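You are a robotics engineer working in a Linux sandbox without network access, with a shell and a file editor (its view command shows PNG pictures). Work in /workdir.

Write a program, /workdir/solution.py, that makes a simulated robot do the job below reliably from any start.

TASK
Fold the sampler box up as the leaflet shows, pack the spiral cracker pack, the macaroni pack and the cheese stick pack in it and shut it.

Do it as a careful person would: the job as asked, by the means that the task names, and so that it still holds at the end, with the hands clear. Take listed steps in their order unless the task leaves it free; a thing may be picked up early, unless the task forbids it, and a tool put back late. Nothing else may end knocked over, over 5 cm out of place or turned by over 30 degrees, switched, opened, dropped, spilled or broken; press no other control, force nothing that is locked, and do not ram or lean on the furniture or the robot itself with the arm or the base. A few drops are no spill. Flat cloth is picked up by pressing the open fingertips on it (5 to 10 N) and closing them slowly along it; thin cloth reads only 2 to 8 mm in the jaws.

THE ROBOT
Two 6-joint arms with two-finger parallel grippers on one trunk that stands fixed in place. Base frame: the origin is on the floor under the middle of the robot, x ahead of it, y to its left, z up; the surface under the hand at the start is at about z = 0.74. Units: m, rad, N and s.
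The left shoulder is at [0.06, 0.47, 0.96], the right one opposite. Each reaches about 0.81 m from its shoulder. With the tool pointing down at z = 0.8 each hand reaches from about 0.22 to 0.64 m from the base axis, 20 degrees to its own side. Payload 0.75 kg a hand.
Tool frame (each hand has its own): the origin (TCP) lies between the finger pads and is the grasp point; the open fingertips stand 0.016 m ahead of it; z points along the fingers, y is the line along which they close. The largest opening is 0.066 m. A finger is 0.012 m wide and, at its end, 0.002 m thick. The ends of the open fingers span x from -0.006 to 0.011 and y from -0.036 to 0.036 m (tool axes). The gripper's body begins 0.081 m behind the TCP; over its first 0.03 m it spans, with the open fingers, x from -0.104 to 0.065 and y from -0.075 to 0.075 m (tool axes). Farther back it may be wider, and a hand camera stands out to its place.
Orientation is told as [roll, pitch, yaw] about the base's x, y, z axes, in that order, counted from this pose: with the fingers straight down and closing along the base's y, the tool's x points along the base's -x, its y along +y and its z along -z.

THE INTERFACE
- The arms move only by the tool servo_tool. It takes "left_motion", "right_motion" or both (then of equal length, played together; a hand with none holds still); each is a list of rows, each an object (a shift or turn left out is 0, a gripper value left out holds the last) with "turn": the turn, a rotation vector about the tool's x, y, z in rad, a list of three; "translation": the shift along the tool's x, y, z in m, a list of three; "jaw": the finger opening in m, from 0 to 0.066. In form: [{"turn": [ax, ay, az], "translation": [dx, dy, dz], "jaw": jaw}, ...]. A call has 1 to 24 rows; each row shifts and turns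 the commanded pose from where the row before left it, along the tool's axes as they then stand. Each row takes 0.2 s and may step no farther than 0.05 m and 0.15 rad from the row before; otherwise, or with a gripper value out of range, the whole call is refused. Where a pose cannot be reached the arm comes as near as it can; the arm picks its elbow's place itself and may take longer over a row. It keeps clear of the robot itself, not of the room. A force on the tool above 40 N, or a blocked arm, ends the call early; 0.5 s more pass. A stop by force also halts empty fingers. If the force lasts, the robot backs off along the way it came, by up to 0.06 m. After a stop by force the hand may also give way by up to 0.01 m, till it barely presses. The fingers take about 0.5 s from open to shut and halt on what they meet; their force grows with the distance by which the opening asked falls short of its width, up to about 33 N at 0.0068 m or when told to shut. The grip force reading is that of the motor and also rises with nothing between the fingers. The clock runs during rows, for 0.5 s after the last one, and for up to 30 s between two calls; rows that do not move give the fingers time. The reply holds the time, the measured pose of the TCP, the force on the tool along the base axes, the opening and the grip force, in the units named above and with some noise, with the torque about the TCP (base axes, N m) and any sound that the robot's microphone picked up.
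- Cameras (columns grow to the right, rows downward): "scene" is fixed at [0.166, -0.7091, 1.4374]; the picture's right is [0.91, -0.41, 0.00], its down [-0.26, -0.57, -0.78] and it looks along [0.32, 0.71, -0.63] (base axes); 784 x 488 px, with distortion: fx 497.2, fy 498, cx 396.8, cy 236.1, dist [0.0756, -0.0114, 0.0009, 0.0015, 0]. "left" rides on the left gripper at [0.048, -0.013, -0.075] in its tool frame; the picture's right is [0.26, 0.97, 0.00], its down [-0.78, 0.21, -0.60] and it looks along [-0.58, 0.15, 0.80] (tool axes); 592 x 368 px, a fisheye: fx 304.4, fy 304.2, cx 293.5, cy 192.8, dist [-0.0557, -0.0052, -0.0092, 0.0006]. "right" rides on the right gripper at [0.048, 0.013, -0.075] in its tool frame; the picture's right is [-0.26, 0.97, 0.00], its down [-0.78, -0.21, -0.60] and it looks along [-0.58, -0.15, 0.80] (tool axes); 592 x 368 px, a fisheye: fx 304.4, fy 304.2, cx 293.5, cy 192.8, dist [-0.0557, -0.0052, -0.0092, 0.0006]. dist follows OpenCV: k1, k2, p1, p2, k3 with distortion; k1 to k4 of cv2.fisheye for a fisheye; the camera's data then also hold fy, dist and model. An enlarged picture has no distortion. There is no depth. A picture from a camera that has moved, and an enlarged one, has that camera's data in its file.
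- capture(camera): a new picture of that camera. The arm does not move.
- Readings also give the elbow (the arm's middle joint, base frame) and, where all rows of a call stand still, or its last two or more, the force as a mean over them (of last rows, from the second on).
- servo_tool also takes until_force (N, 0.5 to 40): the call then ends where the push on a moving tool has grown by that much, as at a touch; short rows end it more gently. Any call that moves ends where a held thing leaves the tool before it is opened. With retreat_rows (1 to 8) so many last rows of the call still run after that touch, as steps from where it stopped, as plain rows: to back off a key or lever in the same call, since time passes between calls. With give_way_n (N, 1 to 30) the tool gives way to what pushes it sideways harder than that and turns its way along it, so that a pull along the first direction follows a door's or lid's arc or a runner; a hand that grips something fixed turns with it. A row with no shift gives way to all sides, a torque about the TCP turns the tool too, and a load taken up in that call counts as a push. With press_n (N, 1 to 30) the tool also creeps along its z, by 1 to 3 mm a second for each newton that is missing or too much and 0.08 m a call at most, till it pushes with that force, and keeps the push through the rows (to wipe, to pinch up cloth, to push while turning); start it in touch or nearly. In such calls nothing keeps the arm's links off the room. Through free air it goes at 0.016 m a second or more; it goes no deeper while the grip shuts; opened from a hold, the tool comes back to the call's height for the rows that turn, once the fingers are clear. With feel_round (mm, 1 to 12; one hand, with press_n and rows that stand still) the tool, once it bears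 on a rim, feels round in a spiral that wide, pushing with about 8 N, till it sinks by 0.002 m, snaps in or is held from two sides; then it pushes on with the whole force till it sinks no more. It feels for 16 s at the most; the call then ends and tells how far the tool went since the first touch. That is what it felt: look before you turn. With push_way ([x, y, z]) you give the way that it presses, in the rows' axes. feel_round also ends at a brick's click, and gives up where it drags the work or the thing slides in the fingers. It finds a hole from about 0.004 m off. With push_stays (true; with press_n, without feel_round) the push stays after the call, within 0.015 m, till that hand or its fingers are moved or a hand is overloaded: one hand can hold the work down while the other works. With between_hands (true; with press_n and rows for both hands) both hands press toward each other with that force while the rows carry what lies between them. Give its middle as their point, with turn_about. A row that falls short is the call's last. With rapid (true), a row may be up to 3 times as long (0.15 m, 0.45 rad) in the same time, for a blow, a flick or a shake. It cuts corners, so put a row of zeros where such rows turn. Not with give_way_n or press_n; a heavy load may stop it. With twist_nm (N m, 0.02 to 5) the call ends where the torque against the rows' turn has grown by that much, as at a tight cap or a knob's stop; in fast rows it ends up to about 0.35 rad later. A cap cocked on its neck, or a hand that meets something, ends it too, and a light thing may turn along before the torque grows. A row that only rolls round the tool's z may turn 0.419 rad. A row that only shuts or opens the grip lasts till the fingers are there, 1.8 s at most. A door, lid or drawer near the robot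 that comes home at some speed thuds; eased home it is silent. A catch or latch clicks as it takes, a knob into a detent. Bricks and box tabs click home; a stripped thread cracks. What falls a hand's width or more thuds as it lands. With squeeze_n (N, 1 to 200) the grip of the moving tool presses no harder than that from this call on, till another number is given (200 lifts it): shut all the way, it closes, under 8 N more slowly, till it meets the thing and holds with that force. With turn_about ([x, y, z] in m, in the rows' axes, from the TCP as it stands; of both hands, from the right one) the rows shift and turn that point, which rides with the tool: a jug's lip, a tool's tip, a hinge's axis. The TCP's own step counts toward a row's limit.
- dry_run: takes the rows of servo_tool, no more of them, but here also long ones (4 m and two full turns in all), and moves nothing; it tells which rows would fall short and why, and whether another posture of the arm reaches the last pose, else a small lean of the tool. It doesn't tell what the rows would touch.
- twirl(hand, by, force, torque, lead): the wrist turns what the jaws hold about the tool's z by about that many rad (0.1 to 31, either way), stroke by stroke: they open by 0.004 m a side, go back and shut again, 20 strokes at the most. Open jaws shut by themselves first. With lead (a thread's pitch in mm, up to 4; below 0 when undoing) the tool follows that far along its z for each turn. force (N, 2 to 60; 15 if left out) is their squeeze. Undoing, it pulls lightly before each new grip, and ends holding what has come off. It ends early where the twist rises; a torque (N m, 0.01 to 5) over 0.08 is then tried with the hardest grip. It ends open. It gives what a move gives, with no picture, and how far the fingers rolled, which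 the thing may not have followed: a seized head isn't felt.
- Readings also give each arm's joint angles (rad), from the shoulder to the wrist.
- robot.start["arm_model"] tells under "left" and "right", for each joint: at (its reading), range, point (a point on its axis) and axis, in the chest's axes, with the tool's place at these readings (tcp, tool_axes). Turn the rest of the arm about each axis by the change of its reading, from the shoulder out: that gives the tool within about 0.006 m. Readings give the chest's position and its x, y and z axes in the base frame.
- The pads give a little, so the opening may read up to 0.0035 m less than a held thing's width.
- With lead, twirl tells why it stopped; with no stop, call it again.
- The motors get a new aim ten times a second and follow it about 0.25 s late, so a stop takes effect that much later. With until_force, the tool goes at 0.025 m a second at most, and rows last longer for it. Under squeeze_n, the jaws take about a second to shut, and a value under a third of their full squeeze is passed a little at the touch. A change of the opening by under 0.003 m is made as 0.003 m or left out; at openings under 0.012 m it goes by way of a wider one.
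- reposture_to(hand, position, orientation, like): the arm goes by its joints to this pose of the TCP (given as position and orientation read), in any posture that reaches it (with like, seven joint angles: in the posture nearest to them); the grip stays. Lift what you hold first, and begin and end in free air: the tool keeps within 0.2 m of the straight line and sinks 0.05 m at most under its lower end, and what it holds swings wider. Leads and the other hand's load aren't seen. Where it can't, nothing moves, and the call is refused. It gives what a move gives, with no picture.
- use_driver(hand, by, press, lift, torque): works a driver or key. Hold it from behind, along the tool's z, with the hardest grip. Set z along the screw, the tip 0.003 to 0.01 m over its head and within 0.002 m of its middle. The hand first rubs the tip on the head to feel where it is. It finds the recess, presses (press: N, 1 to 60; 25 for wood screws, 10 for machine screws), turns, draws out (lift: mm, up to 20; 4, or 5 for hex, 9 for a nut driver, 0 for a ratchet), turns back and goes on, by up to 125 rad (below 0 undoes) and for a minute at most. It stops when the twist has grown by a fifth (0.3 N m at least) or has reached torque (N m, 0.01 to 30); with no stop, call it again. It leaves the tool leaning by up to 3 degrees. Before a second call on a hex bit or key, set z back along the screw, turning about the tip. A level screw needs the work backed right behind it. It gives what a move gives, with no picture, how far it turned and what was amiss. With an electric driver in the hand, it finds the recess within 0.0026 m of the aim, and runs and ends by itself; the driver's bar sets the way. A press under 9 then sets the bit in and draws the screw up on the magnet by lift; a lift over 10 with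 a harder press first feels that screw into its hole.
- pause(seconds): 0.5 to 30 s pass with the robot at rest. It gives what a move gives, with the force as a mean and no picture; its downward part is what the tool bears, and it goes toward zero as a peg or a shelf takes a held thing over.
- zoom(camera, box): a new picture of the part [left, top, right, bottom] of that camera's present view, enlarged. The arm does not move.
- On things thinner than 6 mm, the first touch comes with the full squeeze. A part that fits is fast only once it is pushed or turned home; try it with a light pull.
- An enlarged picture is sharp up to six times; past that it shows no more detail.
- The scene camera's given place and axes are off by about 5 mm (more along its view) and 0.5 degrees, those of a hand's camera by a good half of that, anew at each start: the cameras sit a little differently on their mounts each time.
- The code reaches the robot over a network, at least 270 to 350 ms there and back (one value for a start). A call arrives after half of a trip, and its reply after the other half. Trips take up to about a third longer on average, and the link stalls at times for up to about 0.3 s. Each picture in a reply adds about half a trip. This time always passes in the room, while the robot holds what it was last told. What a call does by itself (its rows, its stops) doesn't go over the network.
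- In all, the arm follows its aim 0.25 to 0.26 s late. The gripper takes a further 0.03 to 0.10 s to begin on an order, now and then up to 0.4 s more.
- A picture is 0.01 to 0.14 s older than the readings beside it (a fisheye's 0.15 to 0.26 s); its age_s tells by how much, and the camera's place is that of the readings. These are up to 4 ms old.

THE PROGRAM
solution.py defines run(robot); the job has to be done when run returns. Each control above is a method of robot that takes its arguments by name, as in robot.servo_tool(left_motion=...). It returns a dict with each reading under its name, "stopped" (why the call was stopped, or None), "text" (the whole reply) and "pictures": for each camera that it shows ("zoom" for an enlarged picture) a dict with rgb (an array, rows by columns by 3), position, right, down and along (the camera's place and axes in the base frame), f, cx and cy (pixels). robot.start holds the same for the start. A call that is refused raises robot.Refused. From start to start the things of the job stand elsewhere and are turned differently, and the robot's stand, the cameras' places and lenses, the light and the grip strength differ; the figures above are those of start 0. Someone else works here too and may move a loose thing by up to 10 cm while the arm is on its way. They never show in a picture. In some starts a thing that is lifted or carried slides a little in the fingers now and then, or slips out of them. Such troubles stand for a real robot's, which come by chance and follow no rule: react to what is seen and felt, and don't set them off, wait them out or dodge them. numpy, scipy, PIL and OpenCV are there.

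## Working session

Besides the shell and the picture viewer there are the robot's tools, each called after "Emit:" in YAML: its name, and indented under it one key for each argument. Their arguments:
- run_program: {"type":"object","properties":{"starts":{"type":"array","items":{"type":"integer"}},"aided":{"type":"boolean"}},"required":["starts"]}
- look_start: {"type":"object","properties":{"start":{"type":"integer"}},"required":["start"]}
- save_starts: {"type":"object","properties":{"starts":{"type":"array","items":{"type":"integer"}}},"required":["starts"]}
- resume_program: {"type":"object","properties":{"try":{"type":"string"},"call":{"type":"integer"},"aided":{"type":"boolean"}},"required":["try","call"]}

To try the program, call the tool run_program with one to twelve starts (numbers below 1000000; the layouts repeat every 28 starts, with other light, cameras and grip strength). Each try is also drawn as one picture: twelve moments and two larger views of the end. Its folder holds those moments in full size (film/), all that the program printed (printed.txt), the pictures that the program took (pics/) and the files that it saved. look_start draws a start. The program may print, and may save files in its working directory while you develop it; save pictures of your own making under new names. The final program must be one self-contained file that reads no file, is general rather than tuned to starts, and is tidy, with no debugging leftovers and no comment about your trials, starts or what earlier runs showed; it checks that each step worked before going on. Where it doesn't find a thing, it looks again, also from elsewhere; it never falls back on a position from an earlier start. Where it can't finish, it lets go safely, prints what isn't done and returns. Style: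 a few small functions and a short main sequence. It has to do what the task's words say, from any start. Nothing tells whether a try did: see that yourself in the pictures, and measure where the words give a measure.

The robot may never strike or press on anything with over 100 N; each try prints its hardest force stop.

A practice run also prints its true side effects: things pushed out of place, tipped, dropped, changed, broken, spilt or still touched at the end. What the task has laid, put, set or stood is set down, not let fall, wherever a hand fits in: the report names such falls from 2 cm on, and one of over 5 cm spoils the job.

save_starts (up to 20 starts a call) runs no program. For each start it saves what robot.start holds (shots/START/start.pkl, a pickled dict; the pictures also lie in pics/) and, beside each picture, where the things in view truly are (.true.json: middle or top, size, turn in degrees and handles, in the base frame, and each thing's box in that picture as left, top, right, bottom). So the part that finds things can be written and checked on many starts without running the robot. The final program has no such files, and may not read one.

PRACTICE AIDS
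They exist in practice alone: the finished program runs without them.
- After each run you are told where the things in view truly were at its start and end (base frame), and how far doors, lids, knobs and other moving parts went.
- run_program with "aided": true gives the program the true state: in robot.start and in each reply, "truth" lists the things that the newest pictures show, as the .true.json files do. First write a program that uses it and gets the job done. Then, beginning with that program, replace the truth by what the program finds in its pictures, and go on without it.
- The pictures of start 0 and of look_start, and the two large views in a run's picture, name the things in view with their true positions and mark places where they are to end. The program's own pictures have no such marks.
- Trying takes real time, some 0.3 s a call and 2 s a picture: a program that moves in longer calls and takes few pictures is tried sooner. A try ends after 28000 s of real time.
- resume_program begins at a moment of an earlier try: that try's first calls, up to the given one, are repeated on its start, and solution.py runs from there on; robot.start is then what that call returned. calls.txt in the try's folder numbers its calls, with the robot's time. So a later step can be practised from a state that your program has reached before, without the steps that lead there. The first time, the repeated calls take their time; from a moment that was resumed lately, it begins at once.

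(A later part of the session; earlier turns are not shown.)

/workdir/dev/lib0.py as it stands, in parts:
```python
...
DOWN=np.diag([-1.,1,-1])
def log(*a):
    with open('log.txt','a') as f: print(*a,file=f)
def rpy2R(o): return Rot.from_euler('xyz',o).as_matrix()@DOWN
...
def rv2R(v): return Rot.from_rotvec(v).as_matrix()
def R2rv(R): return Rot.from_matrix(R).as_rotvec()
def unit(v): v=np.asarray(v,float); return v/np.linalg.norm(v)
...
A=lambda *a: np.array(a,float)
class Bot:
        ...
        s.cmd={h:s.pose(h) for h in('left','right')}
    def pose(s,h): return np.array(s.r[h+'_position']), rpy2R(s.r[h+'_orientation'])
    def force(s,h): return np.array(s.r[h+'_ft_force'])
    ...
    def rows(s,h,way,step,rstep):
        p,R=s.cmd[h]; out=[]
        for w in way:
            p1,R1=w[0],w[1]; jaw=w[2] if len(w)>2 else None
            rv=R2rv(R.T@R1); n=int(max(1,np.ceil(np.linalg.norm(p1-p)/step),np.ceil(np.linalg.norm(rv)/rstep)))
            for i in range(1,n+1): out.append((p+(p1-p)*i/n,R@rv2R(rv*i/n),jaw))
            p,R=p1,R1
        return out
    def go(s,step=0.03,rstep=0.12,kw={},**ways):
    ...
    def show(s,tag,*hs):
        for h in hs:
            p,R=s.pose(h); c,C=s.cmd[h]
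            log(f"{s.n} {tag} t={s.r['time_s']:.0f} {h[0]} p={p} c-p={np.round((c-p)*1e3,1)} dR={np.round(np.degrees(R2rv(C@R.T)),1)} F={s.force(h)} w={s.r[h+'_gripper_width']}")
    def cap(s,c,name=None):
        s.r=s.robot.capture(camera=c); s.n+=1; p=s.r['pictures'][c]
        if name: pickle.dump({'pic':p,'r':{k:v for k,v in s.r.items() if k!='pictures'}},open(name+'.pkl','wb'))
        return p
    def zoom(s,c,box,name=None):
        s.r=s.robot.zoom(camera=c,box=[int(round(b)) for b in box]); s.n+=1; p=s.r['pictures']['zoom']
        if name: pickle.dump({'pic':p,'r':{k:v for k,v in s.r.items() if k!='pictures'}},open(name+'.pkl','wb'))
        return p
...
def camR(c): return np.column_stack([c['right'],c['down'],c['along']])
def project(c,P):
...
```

```bash
cd /workdir; cat > dev/lib1.py <<'E'
# ---------------- kinematics
class Kin:
    def __init__(s,m,chest):
        k=[0,1,3,4,5,6]; s.k=k
        s.q0=np.array(m['at'])[k]; s.lim=np.array(m['range'])[k]; s.pt=np.array(m['point'])[k]+chest
        s.ax=np.array([unit(m['axis'][i]) for i in k]); s.p=np.array(m['tcp'])+chest
        U,_,V=np.linalg.svd(np.array(m['tool_axes']).T); s.R=U@V
    def fk(s,q):
        R=np.eye(3); t=np.zeros(3); ax=[]; pt=[]
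        for a,p,d in zip(s.ax,s.pt,q-s.q0):
            ax.append(R@a); pt.append(R@p+t); E=cv2.Rodrigues(a*d)[0]; t=t+R@(p-E@p); R=R@E
        return R@s.p+t,R@s.R,np.array(ax),np.array(pt)
    def ik(s,p,R,q,n=60):
        q=np.array(q,float)
        for i in range(n):
            p1,R1,ax,pt=s.fk(q); e=np.r_[p-p1,0.2*cv2.Rodrigues(R@R1.T)[0].ravel()]
            if np.linalg.norm(e)<1e-4: break
            J=np.c_[np.cross(ax,p1-pt),0.2*ax].T; d=J.T@np.linalg.solve(J@J.T+1e-4*np.eye(6),e)
            q=np.clip(q+d*min(1,0.4/np.abs(d).max()),s.lim[:,0]+0.04,s.lim[:,1]-0.04)
        return q,np.linalg.norm(e)
def joints(r,h): return np.array(r[h+'_joint angles'])[[0,1,3,4,5,6]]
# ---------------- blank model (mm)
def mirror(P): return [(-u,v) for u,v in P[::-1]]
def sym(P): return P+mirror(P)
SIDE=[(86.5,-78.4),(138,-78.4),(138,78.4),(86.5,78.4)]
EARF=[(89.5,78.4),(136.3,78.4),(136.3,117),(126.5,137),(89.5,137)]
EARB=[(u,-v) for u,v in EARF[::-1]]
WING=[(82,-279),(125.3,-263),(125.3,-186),(120,-173.5),(112.5,-161),(103,-150),(91,-141),(82,-139.5)]
PANELS={ # parent, hinge point, axis, outline (counter-clockwise)
 'base':(None,(0,0),(1,0),sym([(86.5,-81.5),(86.5,81.5)])),
 'far':('base',(86.5,0),(0,-1),SIDE),'near':('base',(-86.5,0),(0,1),mirror(SIDE)),
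 'far_front':('far',(0,78.4),(1,0),EARF),'near_front':('near',(0,78.4),(1,0),mirror(EARF)),
 'far_back':('far',(0,-78.4),(-1,0),EARB),'near_back':('near',(0,-78.4),(-1,0),mirror(EARB)),
 'front':('base',(0,81.5),(1,0),sym([(86.5,81.5),(86.5,132.5)])),
 'top':('front',(0,132.5),(1,0),sym([(83,132.5),(83,139.5)])),
 'inner':('top',(0,139.5),(1,0),sym([(83,139.5),(80,188.5),(64,188.5),(63,191.5),(31,191.5),(30,188.5)])),
 'back':('base',(0,-81.5),(-1,0),sym([(86.5,-132.5),(86.5,-81.5)])),
 'lid':('back',(0,-132.5),(-1,0),sym([(82,-285.6),(82,-132.5)])),
 'far_wing':('lid',(82,0),(0,-1),WING),'near_wing':('lid',(-82,0),(0,1),mirror(WING)),
 'flap':('lid',(0,-285.6),(-1,0),sym([(65.5,-328.5),(77.5,-285.6)]))}
def flat_mask(res,pad=0.05):
    o=A(-0.14-pad,-0.33-pad); im=np.zeros((int((0.28+2*pad)/res),int((0.525+2*pad)/res)),np.uint8)
    for _,_,_,P in PANELS.values(): cv2.fillPoly(im,[np.round((np.array(P)/1000-o)[:,::-1]/res*16).astype(np.int32)],1,shift=4)
    return im,o
def flat_outline(step=0.005):
    im,o=flat_mask(0.0005); pts=[]
    for _,_,_,P in PANELS.values():
        P=np.array(P)/1000
        for a,b in zip(P,np.roll(P,-1,0)):
            L=np.linalg.norm(b-a); t=(b-a)/L; n=A(t[1],-t[0])
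            if L<0.008: continue
            for d in np.arange(0.004,L-0.003,step):
                p=a+t*d; ij=np.round((p+n*np.array([[0.002],[0.005],[0.008]])-o)/0.0005).astype(int)
                if not im[ij[:,0],ij[:,1]].any(): pts.append([*p,0.003,*n,0])
    pts=np.array(pts); return pts[:,:3],pts[:,3:]
OUTLINE=flat_outline()
CARD=A(0.27,-0.17)
def chroma(rgb):
    im=rgb.astype(np.float32)+1; return np.log(im[...,[0,2]]/im[...,1:2])
def table_colour(rgb):
    im=cv2.blur(rgb,(5,5)); c=chroma(im)[(im[...,1]>70)&(im.max(2)<245)]
    H,ex,ey=np.histogram2d(c[:,0],c[:,1],bins=60,range=[[-0.3,0.3],[-0.5,0.1]]); H=cv2.GaussianBlur(H,(0,0),1.2)
    x,y=np.meshgrid(ex[:-1]+.005,ey[:-1]+.005,indexing='ij'); H*=np.abs(x+y+0.29)<0.11
    i=np.unravel_index(H.argmax(),H.shape); m=A(x[i],y[i]); return np.median(c[np.linalg.norm(c-m,axis=1)<0.04],0)
def cardness(rgb,tab):
    return ((chroma(rgb)-tab)@(CARD/(CARD@CARD))).astype(np.float32)
def sample(im,px):
    return cv2.remap(im,px[...,0].astype(np.float32),px[...,1].astype(np.float32),cv2.INTER_LINEAR,borderValue=0)
def with_pose(c,p,R): return dict(c,position=p,right=R[:,0],down=R[:,1],along=R[:,2])
def yawR(a): return rv2R([0,0,a])
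def coarse_blank(cams,tabs,z=0.743):
    res=0.004; xs,ys=np.arange(-0.1,0.95,res),np.arange(-0.8,0.8,res); X,Y=np.meshgrid(xs,ys,indexing='ij')
    P=np.c_[X.ravel(),Y.ravel(),np.full(X.size,z)]; M=0
    for c,tab in zip(cams,tabs):
        im=cv2.blur(c['rgb'],(3,3)); d=chroma(im)-tab; lit=im[...,1]>55
        lab=(lit&(np.linalg.norm(d-CARD,axis=2)<0.09)).astype(np.float32)-(lit&(np.linalg.norm(d,axis=2)<0.09))
        d=P-c['position']; M=M+sample(lab,project(c,P).reshape(*X.shape,2))*(d@c['along']>0.3*np.linalg.norm(d,axis=1)).reshape(X.shape)
    T,o=flat_mask(res); T=T.astype(np.float32)*2-1; n=2*int(0.4/res)+1; best=(-1e9,)
    g=(np.stack(np.meshgrid(np.arange(n),np.arange(n),indexing='ij'),-1)-n//2)*res
    for a in np.radians(np.arange(-54,40,3)):
        K=sample(T,((g@yawR(a)[:2,:2]-o)/res)[...,::-1]); S=cv2.filter2D(M.astype(np.float32),-1,K,borderType=cv2.BORDER_CONSTANT)
        i=np.unravel_index(S.argmax(),S.shape)
        if S[i]>best[0]: best=(S[i],xs[i[0]],ys[i[1]],a)
    return best
def find_edges(c,F,G,P,N,reach):
    u=project(c,P); n=project(c,P+N*1e-3)-u; t=project(c,P+np.cross([0,0,1],N)*1e-3)-u
    t/=np.linalg.norm(t,axis=1)[:,None]+1e-9; m=t[:,::-1]*[1,-1]; n=m*np.sign((m*n).sum(1))[:,None]
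    k=np.arange(-reach-8,reach+8.1,0.5); px=u[:,None]+n[:,None]*k[None,:,None]
    f=sum(sample(F,px+t[:,None]*j) for j in(-1,0,1))/3; g=sample(G,px); s=f/np.maximum(g,30)
    w=16; idx=np.arange(w,len(k)-w); d=f[:,idx-2]-f[:,idx+2]
    ok=(np.abs(s[:,idx-6]-1)<0.35)&(np.abs(s[:,idx-12]-1)<0.35)&(s[:,idx+12]<0.45)&(np.maximum(g[:,idx+12],g[:,idx+16])>0.62*g[:,idx-8])&(g[:,idx-8]>50)
    sc=d*ok*(1-0.3*np.abs(k[idx])/reach); j=sc.argmax(1); r=np.arange(len(P)); j1=np.clip(j,1,len(idx)-2)
    a,b,e=d[r,j1-1],d[r,j1],d[r,j1+1]; off=k[idx][j1]+0.5*np.clip((a-e)/(2*(a-2*b+e)-1e-6),-1,1)
    front=(P-c['position'])@c['along']>0.25*np.linalg.norm(P-c['position'],axis=1)
    return u+n*off[:,None],n,(sc[r,j]>0.2*g[r,idx[j]-8])&(sc[r,j]>0)&front
def fit_camera(c,tab,P,N,reaches=(40,25,15,8,4,3),sig=(0.02,0.1)):
    G=cv2.GaussianBlur(c['rgb'][...,1].astype(np.float32),(0,0),0.7); F=cv2.GaussianBlur(cardness(c['rgb'],tab)*c['rgb'][...,1],(0,0),0.7)
    x=np.zeros(6); cam=lambda x:with_pose(c,c['position']+x[:3],rv2R(x[3:])@camR(c)); W0=np.diag(1/np.repeat(sig,3)**2)
    for reach in reaches:
        q,n,ok=find_edges(cam(x),F,G,P,N,reach); q,n,Q=q[ok],n[ok],P[ok]
        if ok.sum()<20: return None
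        res=lambda x:((project(cam(x),Q)-q)*n).sum(1)
        for it in range(5):
            r=res(x); J=np.column_stack([(res(x+e*1e-5)-r)/1e-5 for e in np.eye(6)]); sc=max(0.4,reach/5*0.7**it)
            w=1/(1+(r/sc)**2)/sc**2; H=J.T@(J*w[:,None])+W0; x=x-np.linalg.solve(H,J.T@(w*r)+W0@x)
    r=res(x); return dict(cam=cam(x),x=x,n=int((np.abs(r)<1).sum()),r=r,Q=Q,q=q,nn=n,H=H,ok=ok)
E
cat dev/lib0.py dev/lib1.py > dev/L.py
cat > dev/t1.py <<'E'
import sys,json,time; sys.path.insert(0,'dev')
from L import *
for s in range(0,28):
    d=pickle.load(open(f'shots/{s}/start.pkl','rb'))
    T={t['name']:t for t in json.load(open(f'shots/{s}/pics/000_scene.true.json'))['things']}
    o=np.array(T['sampler box']['centre']); o[2]=0.74
    dd=np.array(T['sampler box inner wall']['pivot'])-T['sampler box lid flap']['pivot']; a=np.arctan2(dd[1],dd[0])-np.pi/2
    line=f'{s:2d}'
    for cn in ['scene','left','right']:
        c=d['pictures'][cn]; tab=table_colour(c['rgb']); t0=time.time()
        sc,x,y,ya=coarse_blank([c],[tab]); R=yawR(ya); oo=A(x,y,0.74)
        f=fit_camera(c,tab,OUTLINE[0]@R.T+oo,OUTLINE[1]@R.T,reaches=(40,25,15,8,4,3) if cn!='scene' else (10,6,4,3))
        if f is None: line+=' | none'; continue
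        # camera in the true frame
        M=yawR(a-ya); p=M@(f['cam']['position']-oo)+o; Rc=M@camR(f['cam'])
        line+=f" | {sc:4.0f} n{f['n']:3d} dp {np.round((p-c['position'])*1e3).astype(int)} dr {np.round(np.degrees(R2rv(Rc@camR(c).T)),1)}"
    print(line)
E
python3 dev/t1.py
```

```text
 0 | 12464 n263 dp [-9  0  2] dr [-0.5  0.1  0.1] | 6904 n 95 dp [  7 -12   5] dr [-0.3 -0.9  5.8] | 8675 n215 dp [ -8   5 -10] dr [-3.8 -6.2  5. ]
 1 | 8994 n171 dp [-8  9  9] dr [-1.   0.  -0.1] | 8072 n123 dp [ 3 -2  5] dr [-1.3  0.1  1.9] | 9005 n197 dp [-2  5 -8] dr [-0.3 -1.2 -0.2]Traceback (most recent call last):
  File "/workdir/dev/t1.py", line 7, in <module>
    dd=np.array(T['sampler box inner wall']['pivot'])-T['sampler box lid flap']['pivot']; a=np.arctan2(dd[1],dd[0])-np.pi/2
                                                      ~^^^^^^^^^^^^^^^^^^^^^^^^
KeyError: 'sampler box lid flap'
```

```bash
cd /workdir; cat >> dev/lib0.py <<'E'
def true_box(things):
    T={t['name']:t for t in things}; b=T['sampler box']; o=np.array(b['centre']); a=np.radians(b['yaw']-180); a=(a+np.pi)%(2*np.pi)-np.pi
    ref={'lid flap':(0,-285.6),'inner wall':(0,139.5),'wall top':(0,132.5),'lid':(0,-132.5),'right lid wing':(-82,-209.3),'left lid wing':(82,-209.3),'right back ear':(-112.8,-78.4),'right front ear':(-112.8,78.4),'left back ear':(112.8,-78.4),'left front ear':(112.8,78.4),'right side':(-86.5,0),'left side':(86.5,0),'front wall':(0,81.5),'back wall':(0,-81.5)}
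    flat=all(abs(t.get('now',0))<3 for t in things)
    L=[(0,0)];W=[o[:2]]
    for k,v in ref.items():
        if 'sampler box '+k in T and (flat or k in('right side','left side','front wall','back wall')): L.append(v);W.append(T['sampler box '+k]['pivot'][:2])
    L=np.array(L)/1000@[1,1j];W=np.array(W)@[1,1j]
    if len(L)>2: a=np.angle(((W-W.mean())*np.conj(L-L.mean())).sum())
    c=W.mean()-np.exp(1j*a)*L.mean()
    return A(c.real,c.imag,0.74),a
E
cat dev/lib0.py dev/lib1.py > dev/L.py
python3 - <<'E'
import re
s=open('/workdir/dev/t1.py').read()
s=s.replace("    o=np.array(T['sampler box']['centre']); o[2]=0.74\n","    o,a=true_box(T.values())\n")
s=re.sub(r"    dd=np.*\n","",s)
open('/workdir/dev/t1.py','w').write(s)
E
time python3 dev/t1.py
```

```text
 0 | 12464 n263 dp [-8  0  2] dr [-0.5  0.1  0.1] | 6904 n 95 dp [  6 -12   5] dr [-0.3 -0.9  5.9] | 8675 n215 dp [ -8   5 -10] dr [-3.8 -6.2  5.1]
 1 | 8994 n171 dp [-7  9  9] dr [-1.  0. -0.] | 8072 n123 dp [ 3 -3  5] dr [-1.3  0.1  2. ] | 9005 n197 dp [-2  4 -8] dr [-0.3 -1.2 -0.2]
 2 | 8463 n151 dp [ -1  -3 -16] dr [ 0.1 -0.1 -0.3] | 6998 n 99 dp [-11   5  -6] dr [-1.3 -1.3  1.5] | 8680 n151 dp [-3  2 -8] dr [-0.2 -1.7  4. ]
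 3 | 8871 n174 dp [-1 13 -2] dr [0.1 0.2 0. ] | 8055 n172 dp [-3 -3  8] dr [-0.3  1.   1.3] | none
 4 | 9807 n206 dp [ 2 -1  7] dr [-0.2 -0.8  0.1] | 7293 n100 dp [-6  0  3] dr [-1.1 -1.5  0.3] | 6666 n188 dp [ 5  5 -7] dr [-0.3 -2.7 -3.3]
 5 | 10962 n201 dp [-3 -3  4] dr [-0.3 -0.2 -0.5] | 7637 n 89 dp [ 2 -3  8] dr [ 0.3 -1.4  3.5] | 8158 n166 dp [-12  12  -3] dr [ 1.8 -4.4  1.1]
 6 | 9973 n160 dp [-2  1 -1] dr [0.4 0.  0.1] | 6685 n 96 dp [12 -2 16] dr [-0.4  4.2 -1. ] | 8095 n141 dp [-2  3 -2] dr [-0.8 -1.1  4.7]
 7 | 8186 n176 dp [-5 -1  6] dr [-0.2 -0.5  0.4] | 5725 n115 dp [ 3 -8 10] dr [ 1.3 -0.1 -1.1] | 8409 n161 dp [-4 -3  3] dr [ 0.7  0.7 -1.1]
 8 | 10156 n171 dp [0 2 2] dr [-0.5 -0.3  0. ] | 4901 n100 dp [-14   2  -7] dr [-4.4 -2.9  3.2] | 7672 n133 dp [-7 -2  5] dr [2.2 0.7 5.7]
 9 | 9801 n213 dp [-1 -2 11] dr [ 0.3 -0.1  0. ] | 7503 n 94 dp [17 -4 11] dr [0.8 4.9 1.4] | 7231 n116 dp [-1  4 -1] dr [-1.6 -2.4 -1.3]
10 | 11800 n237 dp [-1 -1 -6] dr [-0.4 -0.1 -0. ] | 7065 n 82 dp [-8  1 10] dr [ 2.3  0.3 -3.9] | 9315 n207 dp [-2  0 -3] dr [ 1.9  0.6 -4.5]
11 | 7939 n100 dp [ 14   6 -13] dr [0.  0.6 0.3] | 4379 n 21 dp [-176  -98   19] dr [ 1.8 -8.6  0.2] | 7841 n138 dp [ 5  0 -2] dr [ 0.6  1.8 -1. ]
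12 | 8631 n160 dp [11 -3  0] dr [ 0.1  0.  -0.4] | 7708 n139 dp [-4 -2 14] dr [-2.7  1.8  1.1] | none
13 | 7491 n167 dp [-3  6 -1] dr [ 0.1 -0.7 -0.2] | 8331 n 97 dp [0 1 3] dr [ 2.1 -0.9  0.4] | none
14 | 7706 n182 dp [  7  -4 -16] dr [ 0.5 -0.2  0.1] | 8674 n167 dp [ 1 -1  1] dr [ 1.3 -1.3  0.4] | none
15 | 9611 n155 dp [-5  7  2] dr [ 0.1 -0.1 -0.4] | 8052 n176 dp [-1 -4 -5] dr [ 2.1 -3.4 -4.9] | 7749 n133 dp [ 3  3 -6] dr [ 0.6 -1.  -2.4]
16 | 9733 n171 dp [ 5  0 -3] dr [ 0.3  0.3 -0. ] | 5237 n 99 dp [ -9 -10   8] dr [ 2.6 -1.7  0.3] | 8157 n143 dp [-3  3  1] dr [ 0.2 -2.2  0.5]
17 | 11232 n222 dp [-1 -9  3] dr [ 0.2 -0.2  0.4] | 6264 n 95 dp [ 5 -9 13] dr [-0.7 -0.1  2.4] | 8341 n198 dp [-1  1  0] dr [-1.2 -0.7 -1.4]
18 | 9940 n173 dp [ 7 17 -4] dr [-0.2  0.2 -0.5] | 4966 n 64 dp [17  0  7] dr [ 2.1  3.1 -2.3] | 7858 n185 dp [-8  3 12] dr [2.7 2.3 1.2]
19 | 10647 n222 dp [ 7 -1  4] dr [0.4 0.  0.2] | 9630 n137 dp [2 1 4] dr [0.1 2.9 2. ] | none
20 | 11730 n249 dp [-5 10  5] dr [-0.6  0.1  0.4] | 7331 n 76 dp [  9 -10  16] dr [ 4.1  2.5 -1.6] | 7501 n189 dp [-1  2 -9] dr [-0.9 -3.6  3. ]
21 | 11257 n247 dp [-6 -6  3] dr [ 0.4  0.2 -0. ] | 6070 n 90 dp [ 6 -9  7] dr [-0.6  0.4  0.2] | 9005 n151 dp [-2  5  2] dr [-0.1  1.   0.4]
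22 | 8552 n198 dp [-4 -8 10] dr [ 0.5 -0.7 -0. ] | 5440 n 62 dp [-18  -8 -10] dr [ 4.  -3.4 -0.4] | 8178 n187 dp [-4  5  1] dr [ 2.  -0.8  0. ]
23 | 8368 n162 dp [-11   4   7] dr [-0.2 -0.4 -0.3] | 7146 n111 dp [-9 -1 -2] dr [-1.1 -1.8 -1.2] | 8716 n152 dp [  8 -11   7] dr [2.9 6.2 1.4]
24 | 8699 n144 dp [  3  12 -19] dr [-0.5 -0.5  0.1] | 3342 n  9 dp [66 -9 28] dr [ -4.1  -0.  -23.6] | 8340 n144 dp [-7  6  0] dr [ 0.6 -0.2 -1.5]
25 | 10104 n200 dp [-2 -6 -3] dr [ 0.4 -0.  -0. ] | 5716 n105 dp [ 4 -9 11] dr [-1.4  1.4 -0.4] | 7893 n155 dp [-8  2 -3] dr [-0.1 -1.8  1.9]
26 | 11650 n228 dp [ 3 -9 -1] dr [0.5 0.6 0. ] | 7116 n128 dp [ 1 -5  1] dr [-5.   0.7  3.8] | none
27 | 10374 n211 dp [-5 -4  5] dr [ 0.4 -0.3 -0.1] | 7135 n177 dp [-4 -4  8] dr [-2.6  1.7  3.1] | 8318 n147 dp [-5  2 -1] dr [-0.5 -1.6  0.4]
real	0m26.606s
user	0m26.000s
sys	0m0.789s
```

```bash
cd /workdir; python3 - <<'E'
s=open('dev/lib1.py').read()
a=s.index('def table_colour'); b=s.index('def cardness')
s=s[:a]+'''def table_colour(rgb):
    im=cv2.blur(rgb,(5,5)); c=chroma(im)[(im[...,1]>70)&(im.max(2)<245)]
    H,ex,ey=np.histogram2d(c[:,0],c[:,1],bins=100,range=[[-0.4,0.6],[-0.8,0.2]]); H=cv2.GaussianBlur(H,(0,0),1.5)
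    S=H[:-27,17:]*np.sqrt(H[27:,:-17]); i=np.unravel_index(S.argmax(),S.shape); m=A(ex[i[0]],ey[i[1]+17])+0.005
    return np.median(c[np.linalg.norm(c-m,axis=1)<0.04],0)
'''+s[b:]
open('dev/lib1.py','w').write(s)
E
cat dev/lib0.py dev/lib1.py > dev/L.py; python3 dev/t1.py | grep -c none
cat dev/L.py > solution.py; cat >> solution.py <<'E'
def run(robot):
    b=Bot(robot); st=robot.start; o,a=true_box(st['truth']); rng=np.random.default_rng(1)
    pickle.dump({k:v for k,v in st.items()},open('start.pkl','wb'))
    park={'left':A(0.3,0.42,1.0),'right':A(0.3,-0.42,1.0)}
    b.go(left=[(park['left'],DOWN)],right=[(park['right'],DOWN)])
    for h,sg in(('left',1),('right',-1)):
        K=Kin(st['arm_model'][h],np.array(st['chest position'])); n=0
        while n<28:
            p=o+A(rng.uniform(-0.08,0.08),rng.uniform(-0.2,0.2)+(sg-1)*0.04,rng.uniform(0.06,0.18))
            R=rv2R([-sg*rng.uniform(-0.2,0.9),rng.uniform(-0.5,0.3),0])@yawR(rng.uniform(-1.7,1.7))@DOWN
            ax=R@A(-0.58,0.15*sg,0.8); c=p+R@A(0.048,0,-0.075)
            if ax[2]>-0.5: continue
            hit=c+ax*(0.74-c[2])/ax[2]-o
            if abs(hit[0])>0.1 or not -0.25<hit[1]<0.15: continue
            q=joints(b.r,h); ok=True
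            for w in b.rows(h,[(p,R)],0.03,0.12):
                q1,e=K.ik(w[0],w[1],q); ok&=e<1e-3 and abs(q1[4])>0.3 and q1[2]>0.3; q=q1
            if not ok: continue
            b.go(**{h:[(p,R),(p,R),(p,R)]}); b.show('m',h); b.cap(h,f'c_{h}_{n:02d}'); n+=1
        b.go(**{h:[(park[h],DOWN)]})
E
```

```text
0
```

Emit:
run_program:
  starts: [16,23]
  aided: true

```text
start 16: the program crashed; ended at 8 s after 3 calls; force stops 0; side effects: none; picture: runs/006_start16/film.png
truly, at the start (base frame, m): sampler box middle [0.346, -0.025, 0.741], turned 180.0 degrees; spiral cracker pack middle [0.519, 0.247, 0.754], turned 56.0 degrees; sampler box inside top [0.346, -0.027, 0.743], turned 180.0 degrees; macaroni pack middle [0.366, 0.296, 0.754], turned 24.0 degrees; cheese stick pack middle [0.547, -0.395, 0.754], turned -146.0 degrees; sampler box inner wall middle [0.348, 0.14, 0.741], turned to -0.0 degrees (shut 90.0, open 0.0); sampler box wall top middle [0.347, 0.111, 0.741], turned to -0.0 degrees (shut 90.0, open 0.0); sampler box front wall middle [0.347, 0.082, 0.741], turned to -0.0 degrees (shut 90.0, open 0.0); sampler box left front ear middle [0.459, 0.082, 0.741], turned to -0.0 degrees (shut 90.0, open 0.0); sampler box back wall middle [0.346, -0.132, 0.741], turned to -0.0 degrees (shut 90.0, open 0.0); sampler box right front ear middle [0.235, 0.083, 0.741], turned to -0.0 degrees (shut 90.0, open 0.0); sampler box right back ear middle [0.234, -0.131, 0.741], turned to 0.0 degrees (shut 90.0, open 0.0); sampler box lid middle [0.345, -0.234, 0.741], turned to 0.0 degrees (shut 90.0, open 0.0); sampler box leaflet middle [0.588, -0.098, 0.89], turned -92.0 degrees; sampler box right lid wing middle [0.243, -0.237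, 0.741], turned to 0.0 degrees (shut 90.0, open 0.0); sampler box left back ear middle [0.457, -0.133, 0.741], turned to 0.0 degrees (shut 90.0, open 0.0)
truly, at the end (base frame, m): sampler box middle [0.346, -0.025, 0.741], turned 180.0 degrees; spiral cracker pack middle [0.519, 0.247, 0.754], turned 56.0 degrees; sampler box inside top [0.346, -0.027, 0.743], turned 180.0 degrees; macaroni pack middle [0.366, 0.296, 0.754], turned 24.0 degrees; cheese stick pack middle [0.547, -0.395, 0.754], turned -146.0 degrees; sampler box right side middle [0.234, -0.024, 0.741], turned to 0.0 degrees (shut 90.0, open 0.0); sampler box right front ear middle [0.235, 0.083, 0.741], turned to -0.0 degrees (shut 90.0, open 0.0); sampler box front wall middle [0.347, 0.082, 0.741], turned to -0.0 degrees (shut 90.0, open 0.0); sampler box right back ear middle [0.234, -0.131, 0.741], turned to 0.0 degrees (shut 90.0, open 0.0); sampler box back wall middle [0.346, -0.132, 0.741], turned to -0.0 degrees (shut 90.0, open 0.0); sampler box wall top middle [0.347, 0.111, 0.741], turned to -0.0 degrees (shut 90.0, open 0.0); sampler box inner wall middle [0.348, 0.14, 0.741], turned to -0.0 degrees (shut 90.0, open 0.0); sampler box left side middle [0.458, -0.026, 0.741], turned to 0.0 degrees (shut 90.0, open 0.0); sampler box left front ear middle [0.459, 0.082, 0.741], turned to -0.0 degrees (shut 90.0, open 0.0); sampler box left back ear middle [0.457, -0.133, 0.741], turned to 0.0 degrees (shut 90.0, open 0.0); sampler box right lid wing middle [0.243, -0.237, 0.741], turned to 0.0 degrees (shut 90.0, open 0.0)
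truly, parts that move: sampler box inner wall turns from 90 (shut) to 0 (open) degrees: -0 at the start, -0 to -0 on the way, -0 at the end; sampler box wall top turns from 90 (shut) to 0 (open) degrees: -0 at the start, -0 to -0 on the way, -0 at the end; sampler box front wall turns from 90 (shut) to 0 (open) degrees: -0 at the start, -0 to -0 on the way, -0 at the end; sampler box left front ear turns from 90 (shut) to 0 (open) degrees: -0 at the start, -0 to -0 on the way, -0 at the end; sampler box back wall turns from 90 (shut) to 0 (open) degrees: -0 at the start, -0 to -0 on the way, -0 at the end; sampler box right front ear turns from 90 (shut) to 0 (open) degrees: -0 at the start, -0 to -0 on the way, -0 at the end; sampler box right back ear turns from 90 (shut) to 0 (open) degrees: 0 at the start, 0 to 0 on the way, 0 at the end; sampler box lid turns from 90 (shut) to 0 (open) degrees: 0 at the start, 0 to 0 on the way, 0 at the end
Traceback (most recent call last):
  File "solution.py", line 213, in run
    q=joints(b.r,h); ok=True
  File "solution.py", line 113, in joints
    def joints(r,h): return np.array(r[h+'_joint angles'])[[0,1,3,4,5,6]]
                                     ~^^^^^^^^^^^^^^^^^^^
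KeyError: 'left_joint angles'

start 23: the program crashed; ended at 8 s after 3 calls; force stops 0; side effects: none; picture: runs/006_start23/film.png
truly, at the start (base frame, m): sampler box middle [0.407, 0.101, 0.741], turned 174.0 degrees; spiral cracker pack middle [0.598, 0.328, 0.754], turned -178.0 degrees; sampler box inside top [0.407, 0.099, 0.743], turned 174.0 degrees; macaroni pack middle [0.379, 0.48, 0.754], turned 169.0 degrees; cheese stick pack middle [0.344, -0.346, 0.754], turned 160.0 degrees; sampler box back wall middle [0.396, -0.006, 0.741], turned to -0.0 degrees (shut 90.0, open 0.0); sampler box right back ear middle [0.284, 0.007, 0.741], turned to 0.0 degrees (shut 90.0, open 0.0); sampler box lid middle [0.385, -0.107, 0.741], turned to 0.0 degrees (shut 90.0, open 0.0); sampler box right lid wing middle [0.283, -0.099, 0.741], turned to 0.0 degrees (shut 90.0, open 0.0); sampler box right side middle [0.296, 0.113, 0.741], turned to 0.0 degrees (shut 90.0, open 0.0); sampler box left back ear middle [0.507, -0.017, 0.741], turned to 0.0 degrees (shut 90.0, open 0.0); sampler box left lid wing middle [0.485, -0.121, 0.741], turned to 0.0 degrees (shut 90.0, open 0.0); sampler box lid flap middle [0.374, -0.204, 0.741], turned to 0.0 degrees (shut 90.0, open 0.0); sampler box leaflet middle [0.64, 0.011, 0.89], turned -89.0 degrees; sampler box inner wall middle [0.425, 0.265, 0.741], turned to -0.0 degrees (shut 90.0, open 0.0); sampler box left side middle [0.519, 0.089, 0.741], turned to 0.0 degrees (shut 90.0, open 0.0)
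truly, at the end (base frame, m): sampler box middle [0.407, 0.101, 0.741], turned 174.0 degrees; spiral cracker pack middle [0.598, 0.328, 0.754], turned -178.0 degrees; sampler box inside top [0.407, 0.099, 0.743], turned 174.0 degrees; macaroni pack middle [0.379, 0.48, 0.754], turned 169.0 degrees; cheese stick pack middle [0.344, -0.346, 0.754], turned 160.0 degrees; sampler box back wall middle [0.396, -0.006, 0.741], turned to -0.0 degrees (shut 90.0, open 0.0); sampler box right back ear middle [0.284, 0.007, 0.741], turned to 0.0 degrees (shut 90.0, open 0.0); sampler box lid middle [0.385, -0.107, 0.741], turned to 0.0 degrees (shut 90.0, open 0.0); sampler box right side middle [0.296, 0.113, 0.741], turned to 0.0 degrees (shut 90.0, open 0.0); sampler box right lid wing middle [0.283, -0.099, 0.741], turned to 0.0 degrees (shut 90.0, open 0.0); sampler box left back ear middle [0.507, -0.017, 0.741], turned to 0.0 degrees (shut 90.0, open 0.0); sampler box left side middle [0.519, 0.089, 0.741], turned to 0.0 degrees (shut 90.0, open 0.0); sampler box left lid wing middle [0.485, -0.121, 0.741], turned to 0.0 degrees (shut 90.0, open 0.0); sampler box front wall middle [0.419, 0.208, 0.741], turned to -0.0 degrees (shut 90.0, open 0.0); sampler box lid flap middle [0.374, -0.204, 0.741], turned to 0.0 degrees (shut 90.0, open 0.0); sampler box right front ear middle [0.307, 0.22, 0.741], turned to -0.0 degrees (shut 90.0, open 0.0)
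truly, parts that move: sampler box back wall turns from 90 (shut) to 0 (open) degrees: -0 at the start, -0 to -0 on the way, -0 at the end; sampler box right back ear turns from 90 (shut) to 0 (open) degrees: 0 at the start, 0 to 0 on the way, 0 at the end; sampler box lid turns from 90 (shut) to 0 (open) degrees: 0 at the start, 0 to 0 on the way, 0 at the end; sampler box right lid wing turns from 90 (shut) to 0 (open) degrees: 0 at the start, 0 to 0 on the way, 0 at the end; sampler box right side turns from 90 (shut) to 0 (open) degrees: 0 at the start, 0 to 0 on the way, 0 at the end; sampler box left back ear turns from 90 (shut) to 0 (open) degrees: 0 at the start, 0 to 0 on the way, 0 at the end; sampler box left lid wing turns from 90 (shut) to 0 (open) degrees: 0 at the start, 0 to 0 on the way, 0 at the end; sampler box lid flap turns from 90 (shut) to 0 (open) degrees: 0 at the start, 0 to 0 on the way, 0 at the end
Traceback (most recent call last):
  File "solution.py", line 213, in run
    q=joints(b.r,h); ok=True
  File "solution.py", line 113, in joints
    def joints(r,h): return np.array(r[h+'_joint angles'])[[0,1,3,4,5,6]]
                                     ~^^^^^^^^^^^^^^^^^^^
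KeyError: 'left_joint angles'
```

```bash
cd /workdir; d=$(ls -d runs/* | tail -1); echo $d; cut -c1-130 $d/log.txt | awk 'NR%4==1'
```

```text
runs/006_start23
2 m t=8 l p=[0.3615 0.0101 0.8904] c-p=[-1.9 -4.2 -0.4] dR=[-0.6  0.4 -0. ] F=[-4.3  6.6  0.2] w=0.066
```

```bash
cd /workdir; sed -i "s/s.r=s.robot.capture(camera=c);/s.r={**s.r,**s.robot.capture(camera=c)};/; s/s.r=s.robot.zoom(camera=c,box=\[int(round(b)) for b in box\]);/s.r={**s.r,**s.robot.zoom(camera=c,box=[int(round(b)) for b in box])};/" dev/lib0.py solution.py; cat dev/lib0.py dev/lib1.py > dev/L.py; grep -n "s.r={" solution.py | cut -c1-100
```

```text
60:        s.r={**s.r,**s.robot.capture(camera=c)}; s.n+=1; p=s.r['pictures'][c]
64:        s.r={**s.r,**s.robot.zoom(camera=c,box=[int(round(b)) for b in box])}; s.n+=1; p=s.r['pic
```

Emit:
run_program:
  starts: [23]
  aided: true

```text
start 23: the program ran to its end; ended at 231 s after 117 calls; force stops 0; side effects: none; picture: runs/007_start23/film.png
truly, at the start (base frame, m): sampler box middle [0.407, 0.101, 0.741], turned 174.0 degrees; spiral cracker pack middle [0.598, 0.328, 0.754], turned -178.0 degrees; sampler box inside top [0.407, 0.099, 0.743], turned 174.0 degrees; macaroni pack middle [0.379, 0.48, 0.754], turned 169.0 degrees; cheese stick pack middle [0.344, -0.346, 0.754], turned 160.0 degrees; sampler box back wall middle [0.396, -0.006, 0.741], turned to -0.0 degrees (shut 90.0, open 0.0); sampler box right back ear middle [0.284, 0.007, 0.741], turned to 0.0 degrees (shut 90.0, open 0.0); sampler box lid middle [0.385, -0.107, 0.741], turned to 0.0 degrees (shut 90.0, open 0.0); sampler box right lid wing middle [0.283, -0.099, 0.741], turned to 0.0 degrees (shut 90.0, open 0.0); sampler box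 right side middle [0.296, 0.113, 0.741], turned to 0.0 degrees (shut 90.0, open 0.0); sampler box left back ear middle [0.507, -0.017, 0.741], turned to 0.0 degrees (shut 90.0, open 0.0); sampler box left lid wing middle [0.485, -0.121, 0.741], turned to 0.0 degrees (shut 90.0, open 0.0); sampler box lid flap middle [0.374, -0.204, 0.741], turned to 0.0 degrees (shut 90.0, open 0.0); sampler box leaflet middle [0.64, 0.011, 0.89], turned -89.0 degrees; sampler box inner wall middle [0.425, 0.265, 0.741], turned to -0.0 degrees (shut 90.0, open 0.0); sampler box left side middle [0.519, 0.089, 0.741], turned to 0.0 degrees (shut 90.0, open 0.0)
truly, at the end (base frame, m): sampler box middle [0.407, 0.101, 0.741], turned 174.0 degrees; spiral cracker pack middle [0.598, 0.328, 0.754], turned -178.0 degrees; sampler box inside top [0.407, 0.099, 0.743], turned 174.0 degrees; macaroni pack middle [0.379, 0.48, 0.754], turned 169.0 degrees; cheese stick pack middle [0.344, -0.346, 0.754], turned 160.0 degrees; sampler box inner wall middle [0.425, 0.265, 0.741], turned to -0.0 degrees (shut 90.0, open 0.0); sampler box right front ear middle [0.307, 0.22, 0.741], turned to -0.0 degrees (shut 90.0, open 0.0); sampler box lid flap middle [0.374, -0.204, 0.741], turned to 0.0 degrees (shut 90.0, open 0.0); sampler box wall top middle [0.422, 0.236, 0.741], turned to -0.0 degrees (shut 90.0, open 0.0); sampler box front wall middle [0.419, 0.208, 0.741], turned to -0.0 degrees (shut 90.0, open 0.0); sampler box right side middle [0.296, 0.113, 0.741], turned to 0.0 degrees (shut 90.0, open 0.0); sampler box right lid wing middle [0.283, -0.099, 0.741], turned to 0.0 degrees (shut 90.0, open 0.0); sampler box lid middle [0.385, -0.107, 0.741], turned to 0.0 degrees (shut 90.0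, open 0.0); sampler box left front ear middle [0.53, 0.196, 0.741], turned to -0.0 degrees (shut 90.0, open 0.0); sampler box left lid wing middle [0.485, -0.121, 0.741], turned to 0.0 degrees (shut 90.0, open 0.0)
truly, parts that move: sampler box back wall turns from 90 (shut) to 0 (open) degrees: -0 at the start, -0 to -0 on the way, -0 at the end; sampler box right back ear turns from 90 (shut) to 0 (open) degrees: 0 at the start, 0 to 0 on the way, 0 at the end; sampler box lid turns from 90 (shut) to 0 (open) degrees: 0 at the start, 0 to 0 on the way, 0 at the end; sampler box right lid wing turns from 90 (shut) to 0 (open) degrees: 0 at the start, 0 to 0 on the way, 0 at the end; sampler box right side turns from 90 (shut) to 0 (open) degrees: 0 at the start, 0 to 0 on the way, 0 at the end; sampler box left back ear turns from 90 (shut) to 0 (open) degrees: 0 at the start, 0 to 0 on the way, 0 at the end; sampler box left lid wing turns from 90 (shut) to 0 (open) degrees: 0 at the start, 0 to 0 on the way, 0 at the end; sampler box lid flap turns from 90 (shut) to 0 (open) degrees: 0 at the start, 0 to 0 on the way, 0 at the end
```

```bash
cd /workdir; d=$(ls -d runs/* | tail -1); echo $d; cut -c1-130 $d/log.txt | awk 'NR%6==1'
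```

```text
runs/007_start23
2 m t=8 l p=[0.3617 0.0105 0.8904] c-p=[-2.1 -4.6 -0.4] dR=[-0.6  0.2  0.2] F=[-4.4  6.6  0.2] w=0.066
14 m t=27 l p=[ 0.3465 -0.0141  0.8336] c-p=[-1.9 -3.6  0.5] dR=[-0.5  0.4  0.3] F=[-3.3  5.8  0.6] w=0.066
26 m t=48 l p=[ 0.3491 -0.0066  0.8671] c-p=[-1.6 -3.4  0.3] dR=[-0.9  0.7  0.1] F=[-5.   5.4  0.2] w=0.066
38 m t=68 l p=[0.3737 0.134  0.8927] c-p=[-3.2 -2.4  4. ] dR=[-0.9  0.1  0. ] F=[ 2.3 -4.2 -0.9] w=0.066
51 m t=91 l p=[0.3946 0.0436 0.9061] c-p=[-3.4 -2.2 10.8] dR=[-1.4 -0.5 -0.4] F=[ 4.2 -6.3 -0.8] w=0.066
64 m t=119 r p=[ 0.3495 -0.0083  0.8576] c-p=[-0.4 -1.   6.6] dR=[ 0.5 -0.4 -0.5] F=[ 4.3  6.7 -1.5] w=0.066
76 m t=150 r p=[0.3432 0.0287 0.905 ] c-p=[ 0.2  1.9 -2.3] dR=[0.2 0.3 0.1] F=[-1.7 -6.4  0.8] w=0.066
89 m t=176 r p=[ 0.3917 -0.067   0.8435] c-p=[ 4.6 -2.7 -2.3] dR=[-0.2  0.  -0.7] F=[-5.2 -2.8  1.9] w=0.066
101 m t=206 r p=[ 0.3357 -0.1344  0.8623] c-p=[-2.  -1.3 -0. ] dR=[ 0.2 -0.1  0.1] F=[ 4.   5.  -1.5] w=0.066
113 m t=224 r p=[0.3785 0.0634 0.8209] c-p=[0.2 0.3 9.4] dR=[ 1.3 -0.5 -0.5] F=[ 8.8 10.1 -1.8] w=0.066
```

```bash
cd /workdir; cat > dev/t2.py <<'E'
import sys,json,time,glob; sys.path.insert(0,'dev')
from L import *
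run=sys.argv[1]
st=pickle.load(open(run+'/start.pkl','rb')); o,a=true_box(st['truth']); R=yawR(a)
P,N=OUTLINE[0]@R.T+o,OUTLINE[1]@R.T
out={}
for h in('left','right'):
    K=Kin(st['arm_model'][h],np.array(st['chest position'])); D=[]
    for f in sorted(glob.glob(run+f'/c_{h}_*.pkl')):
        d=pickle.load(open(f,'rb')); c=d['pic']; r=d['r']; tab=table_colour(c['rgb'])
        fit=fit_camera(c,tab,P,N)
        q=joints(r,h); p,Rt,ax,pt=K.fk(q); p0,R0=np.array(r[h+'_position']),rpy2R(r[h+'_orientation'])
        if fit is None: print('none'); continue
        dR=rv2R(fit['x'][3:]); tip=fit['cam']['position']+dR@(p0+R0[:,2]*0.016-c['position'])-(p0+R0[:,2]*0.016)
        if 'v' in sys.argv: print(h[0],fit['n'],len(fit['r']),'%.2f'%np.median(np.abs(fit['r'])),'fk',np.round((p-p0)*1e3,1),'tip',np.round(tip*1e3,1),'dr',np.round(np.degrees(fit['x'][3:]),1),np.round(q,1),np.round(R0.T@(c['position']-p0),4))
        D.append(dict(fit=fit,c=c,r=r,q=q,p0=p0,R0=R0,ax=ax,pt=pt))
    out[h]=D
pickle.dump(out,open(run+'/fits.pkl','wb'))
E
python3 dev/t2.py runs/007_start23 v | awk 'NR%2==0'
```

```text
l 76 86 0.16 fk [0.  0.  0.1] tip [ 3.8  1.7 -1. ] dr [-1.7 -0.9 -0.6] [0.9 0.8 1.2 0.6 0.8 2. ] [ 0.048  -0.0134 -0.0742]
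l 138 148 0.20 fk [ 0.1 -0.1  0. ] tip [ 0.9 -1.1  1.8] dr [-1.3 -0.6 -0.9] [0.9 0.7 1.2 0.2 1.  1.6] [ 0.0482 -0.0135 -0.0742]
l 136 147 0.13 fk [ 0.  -0.6 -0.1] tip [ 2.6 -2.   1.4] dr [ 0.  -1.7  0.6] [ 0.6  0.3  2.1  0.9  0.6 -0.4] [ 0.0474 -0.0126 -0.0741]
l 99 119 0.19 fk [-0.   0.3 -0.2] tip [-2.8  1.   5. ] dr [-0.3 -3.2  0.1] [0.3 0.5 1.6 0.8 1.  1.3] [ 0.0481 -0.0133 -0.0741]
l 79 82 0.20 fk [ 0.5 -0.   0.3] tip [1.7 3.4 0.4] dr [-2.  -0.1 -0.4] [ 0.7  0.4  1.7 -0.   0.8  2.2] [ 0.0486 -0.0133 -0.0742]
l 83 92 0.10 fk [-0.5 -0.2 -0.3] tip [ 2.9 -2.1  2.3] dr [-0.4 -1.1 -0.4] [0.6 0.4 2.1 0.3 0.4 0.3] [ 0.0479 -0.0129 -0.0741]
l 65 78 0.24 fk [ 0.4  0.4 -0.6] tip [-2.7 -1.8 -0.5] dr [-0.6 -0.6 -0.7] [ 1.1  0.5  1.6 -0.3  0.5  2.9] [ 0.0485 -0.0132 -0.0738]
l 49 59 0.15 fk [ 0.4  0.1 -0.1] tip [ 1.2 -1.9 -0.6] dr [ 0.4 -2.2  0.8] [0.5 0.6 1.7 1.  0.8 1.2] [ 0.0484 -0.0136 -0.0743]
l 76 78 0.11 fk [ 0.2 -0.2  0.6] tip [ 5.1  1.1 -0.5] dr [-0.5 -1.9  0.3] [0.7 0.7 1.5 1.1 0.7 0.2] [ 0.0478 -0.013  -0.074 ]
l 108 109 0.11 fk [-0.4 -0.3  0.3] tip [-1.2 -2.8  0.7] dr [-1.  -1.4 -0.6] [1.  0.6 1.5 0.2 0.7 1. ] [ 0.0474 -0.0133 -0.0742]
l 86 99 0.10 fk [ 0.1  0.3 -0.4] tip [-3.4  0.   0.2] dr [-0.8 -0.3 -0.9] [ 1.   0.4  1.7 -0.4  0.6  2.9] [ 0.0486 -0.0135 -0.074 ]
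l 85 91 0.29 fk [-0.1 -0.1  0.1] tip [-0.1  2.4 -0.1] dr [-2.2 -0.4 -0.4] [0.7 1.  0.8 0.2 1.5 2.2] [ 0.0485 -0.0134 -0.0742]
l 129 145 0.16 fk [-0.5  0.  -0.2] tip [-1.6 -3.8  2. ] dr [-0.8 -1.9  0.3] [ 0.4  0.4  1.8  0.5  1.1 -0.9] [ 0.0475 -0.012  -0.0742]
l 40 52 0.12 fk [-0.   0.4 -0.9] tip [ 2.6 -1.5  3.4] dr [-0.7  0.7 -0.7] [ 1.1  0.6  1.5 -0.   0.6  2.4] [ 0.048  -0.0134 -0.0742]
r 131 131 0.12 fk [ 0.  -0.3  0. ] tip [ 1.1 -2.6  5.3] dr [ 3.7  5.1 -0.7] [0.9 0.7 1.2 0.2 1.2 0.7] [ 0.0487  0.0124 -0.0753]
r 62 65 0.08 fk [ 0.1 -0.  -0.2] tip [ 8.8 -8.3  9.2] dr [4.1 5.2 0.4] [0.9 1.1 0.6 0.4 1.2 2.1] [ 0.0483  0.012  -0.0753]
r 94 104 0.16 fk [-0.1 -0.  -0.2] tip [  1.1 -16.9  -6.4] dr [ 0.2  4.4 -4.4] [ 1.   0.5  1.9 -0.6  0.8  0.3] [ 0.0489  0.0128 -0.0752]
r 154 156 0.14 fk [ 0.1  0.1 -0.4] tip [ 1.3 -1.8  4.7] dr [ 3.3  4.  -2.1] [ 0.7  0.3  1.7  0.2  0.9 -0.7] [ 0.0485  0.0132 -0.0754]
r 112 112 0.13 fk [0.2 0.2 0.7] tip [ 3.7 -6.5  4.8] dr [2.3 5.4 0. ] [ 1.   0.8  0.9  0.1  1.1 -0.1] [ 0.0487  0.0129 -0.0755]
r 83 92 0.11 fk [-0.6  0.2  0.4] tip [11.9 -8.5 10.9] dr [3.8 3.7 0.1] [0.9 1.2 0.6 0.6 0.9 1.7] [ 0.0488  0.0121 -0.0755]
r 115 125 0.29 fk [ 0.   0.  -0.2] tip [20.9 -4.4 16.9] dr [ 5.4  1.8 -2.9] [0.6 0.5 1.7 1.1 0.9 0.6] [ 0.049   0.0124 -0.0756]
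r 115 122 0.20 fk [-0.1 -0.3 -0.2] tip [ 1.2 -2.3  5.6] dr [ 4.   5.2 -0.7] [0.9 0.6 1.2 0.2 1.3 1.3] [ 0.0486  0.0119 -0.0754]
r 94 103 0.17 fk [ 0.4 -0.3  0.3] tip [-0.7 -7.7 -1.3] dr [ 3.6  6.  -0.4] [ 0.9  0.9  0.8 -0.2  1.4  2.2] [ 0.0476  0.0121 -0.0754]
r 164 170 0.12 fk [ 0.4 -0.2 -0.6] tip [18.9 -7.4 14. ] dr [ 5.6  0.4 -3.3] [0.5 0.3 2.  1.2 0.7 1.1] [ 0.0486  0.0124 -0.0757]
r 105 106 0.12 fk [ 0.9 -0.   0.2] tip [16.  -6.8 16. ] dr [ 4.7  3.  -1.3] [0.8 1.  0.9 0.9 0.9 1. ] [ 0.0489  0.0124 -0.0751]
r 100 104 0.11 fk [ 0.1 -0.4 -0.9] tip [12.5 -3.6 14.5] dr [ 4.5  3.5 -1.1] [0.8 0.7 1.2 0.7 0.9 1.2] [ 0.0489  0.012  -0.0753]
r 99 108 0.19 fk [ 0.2 -0.  -0.3] tip [ 3.3 -4.1  9.2] dr [4.9 5.  0.3] [0.8 1.1 0.6 0.3 1.4 1.4] [ 0.0484  0.012  -0.0753]
r 109 121 0.17 fk [-0.3  0.3 -0.1] tip [ 3.4 -6.7  7.5] dr [4.3 4.8 1.3] [0.9 1.1 0.4 0.2 1.4 1.7] [ 0.0485  0.0121 -0.0756]
```

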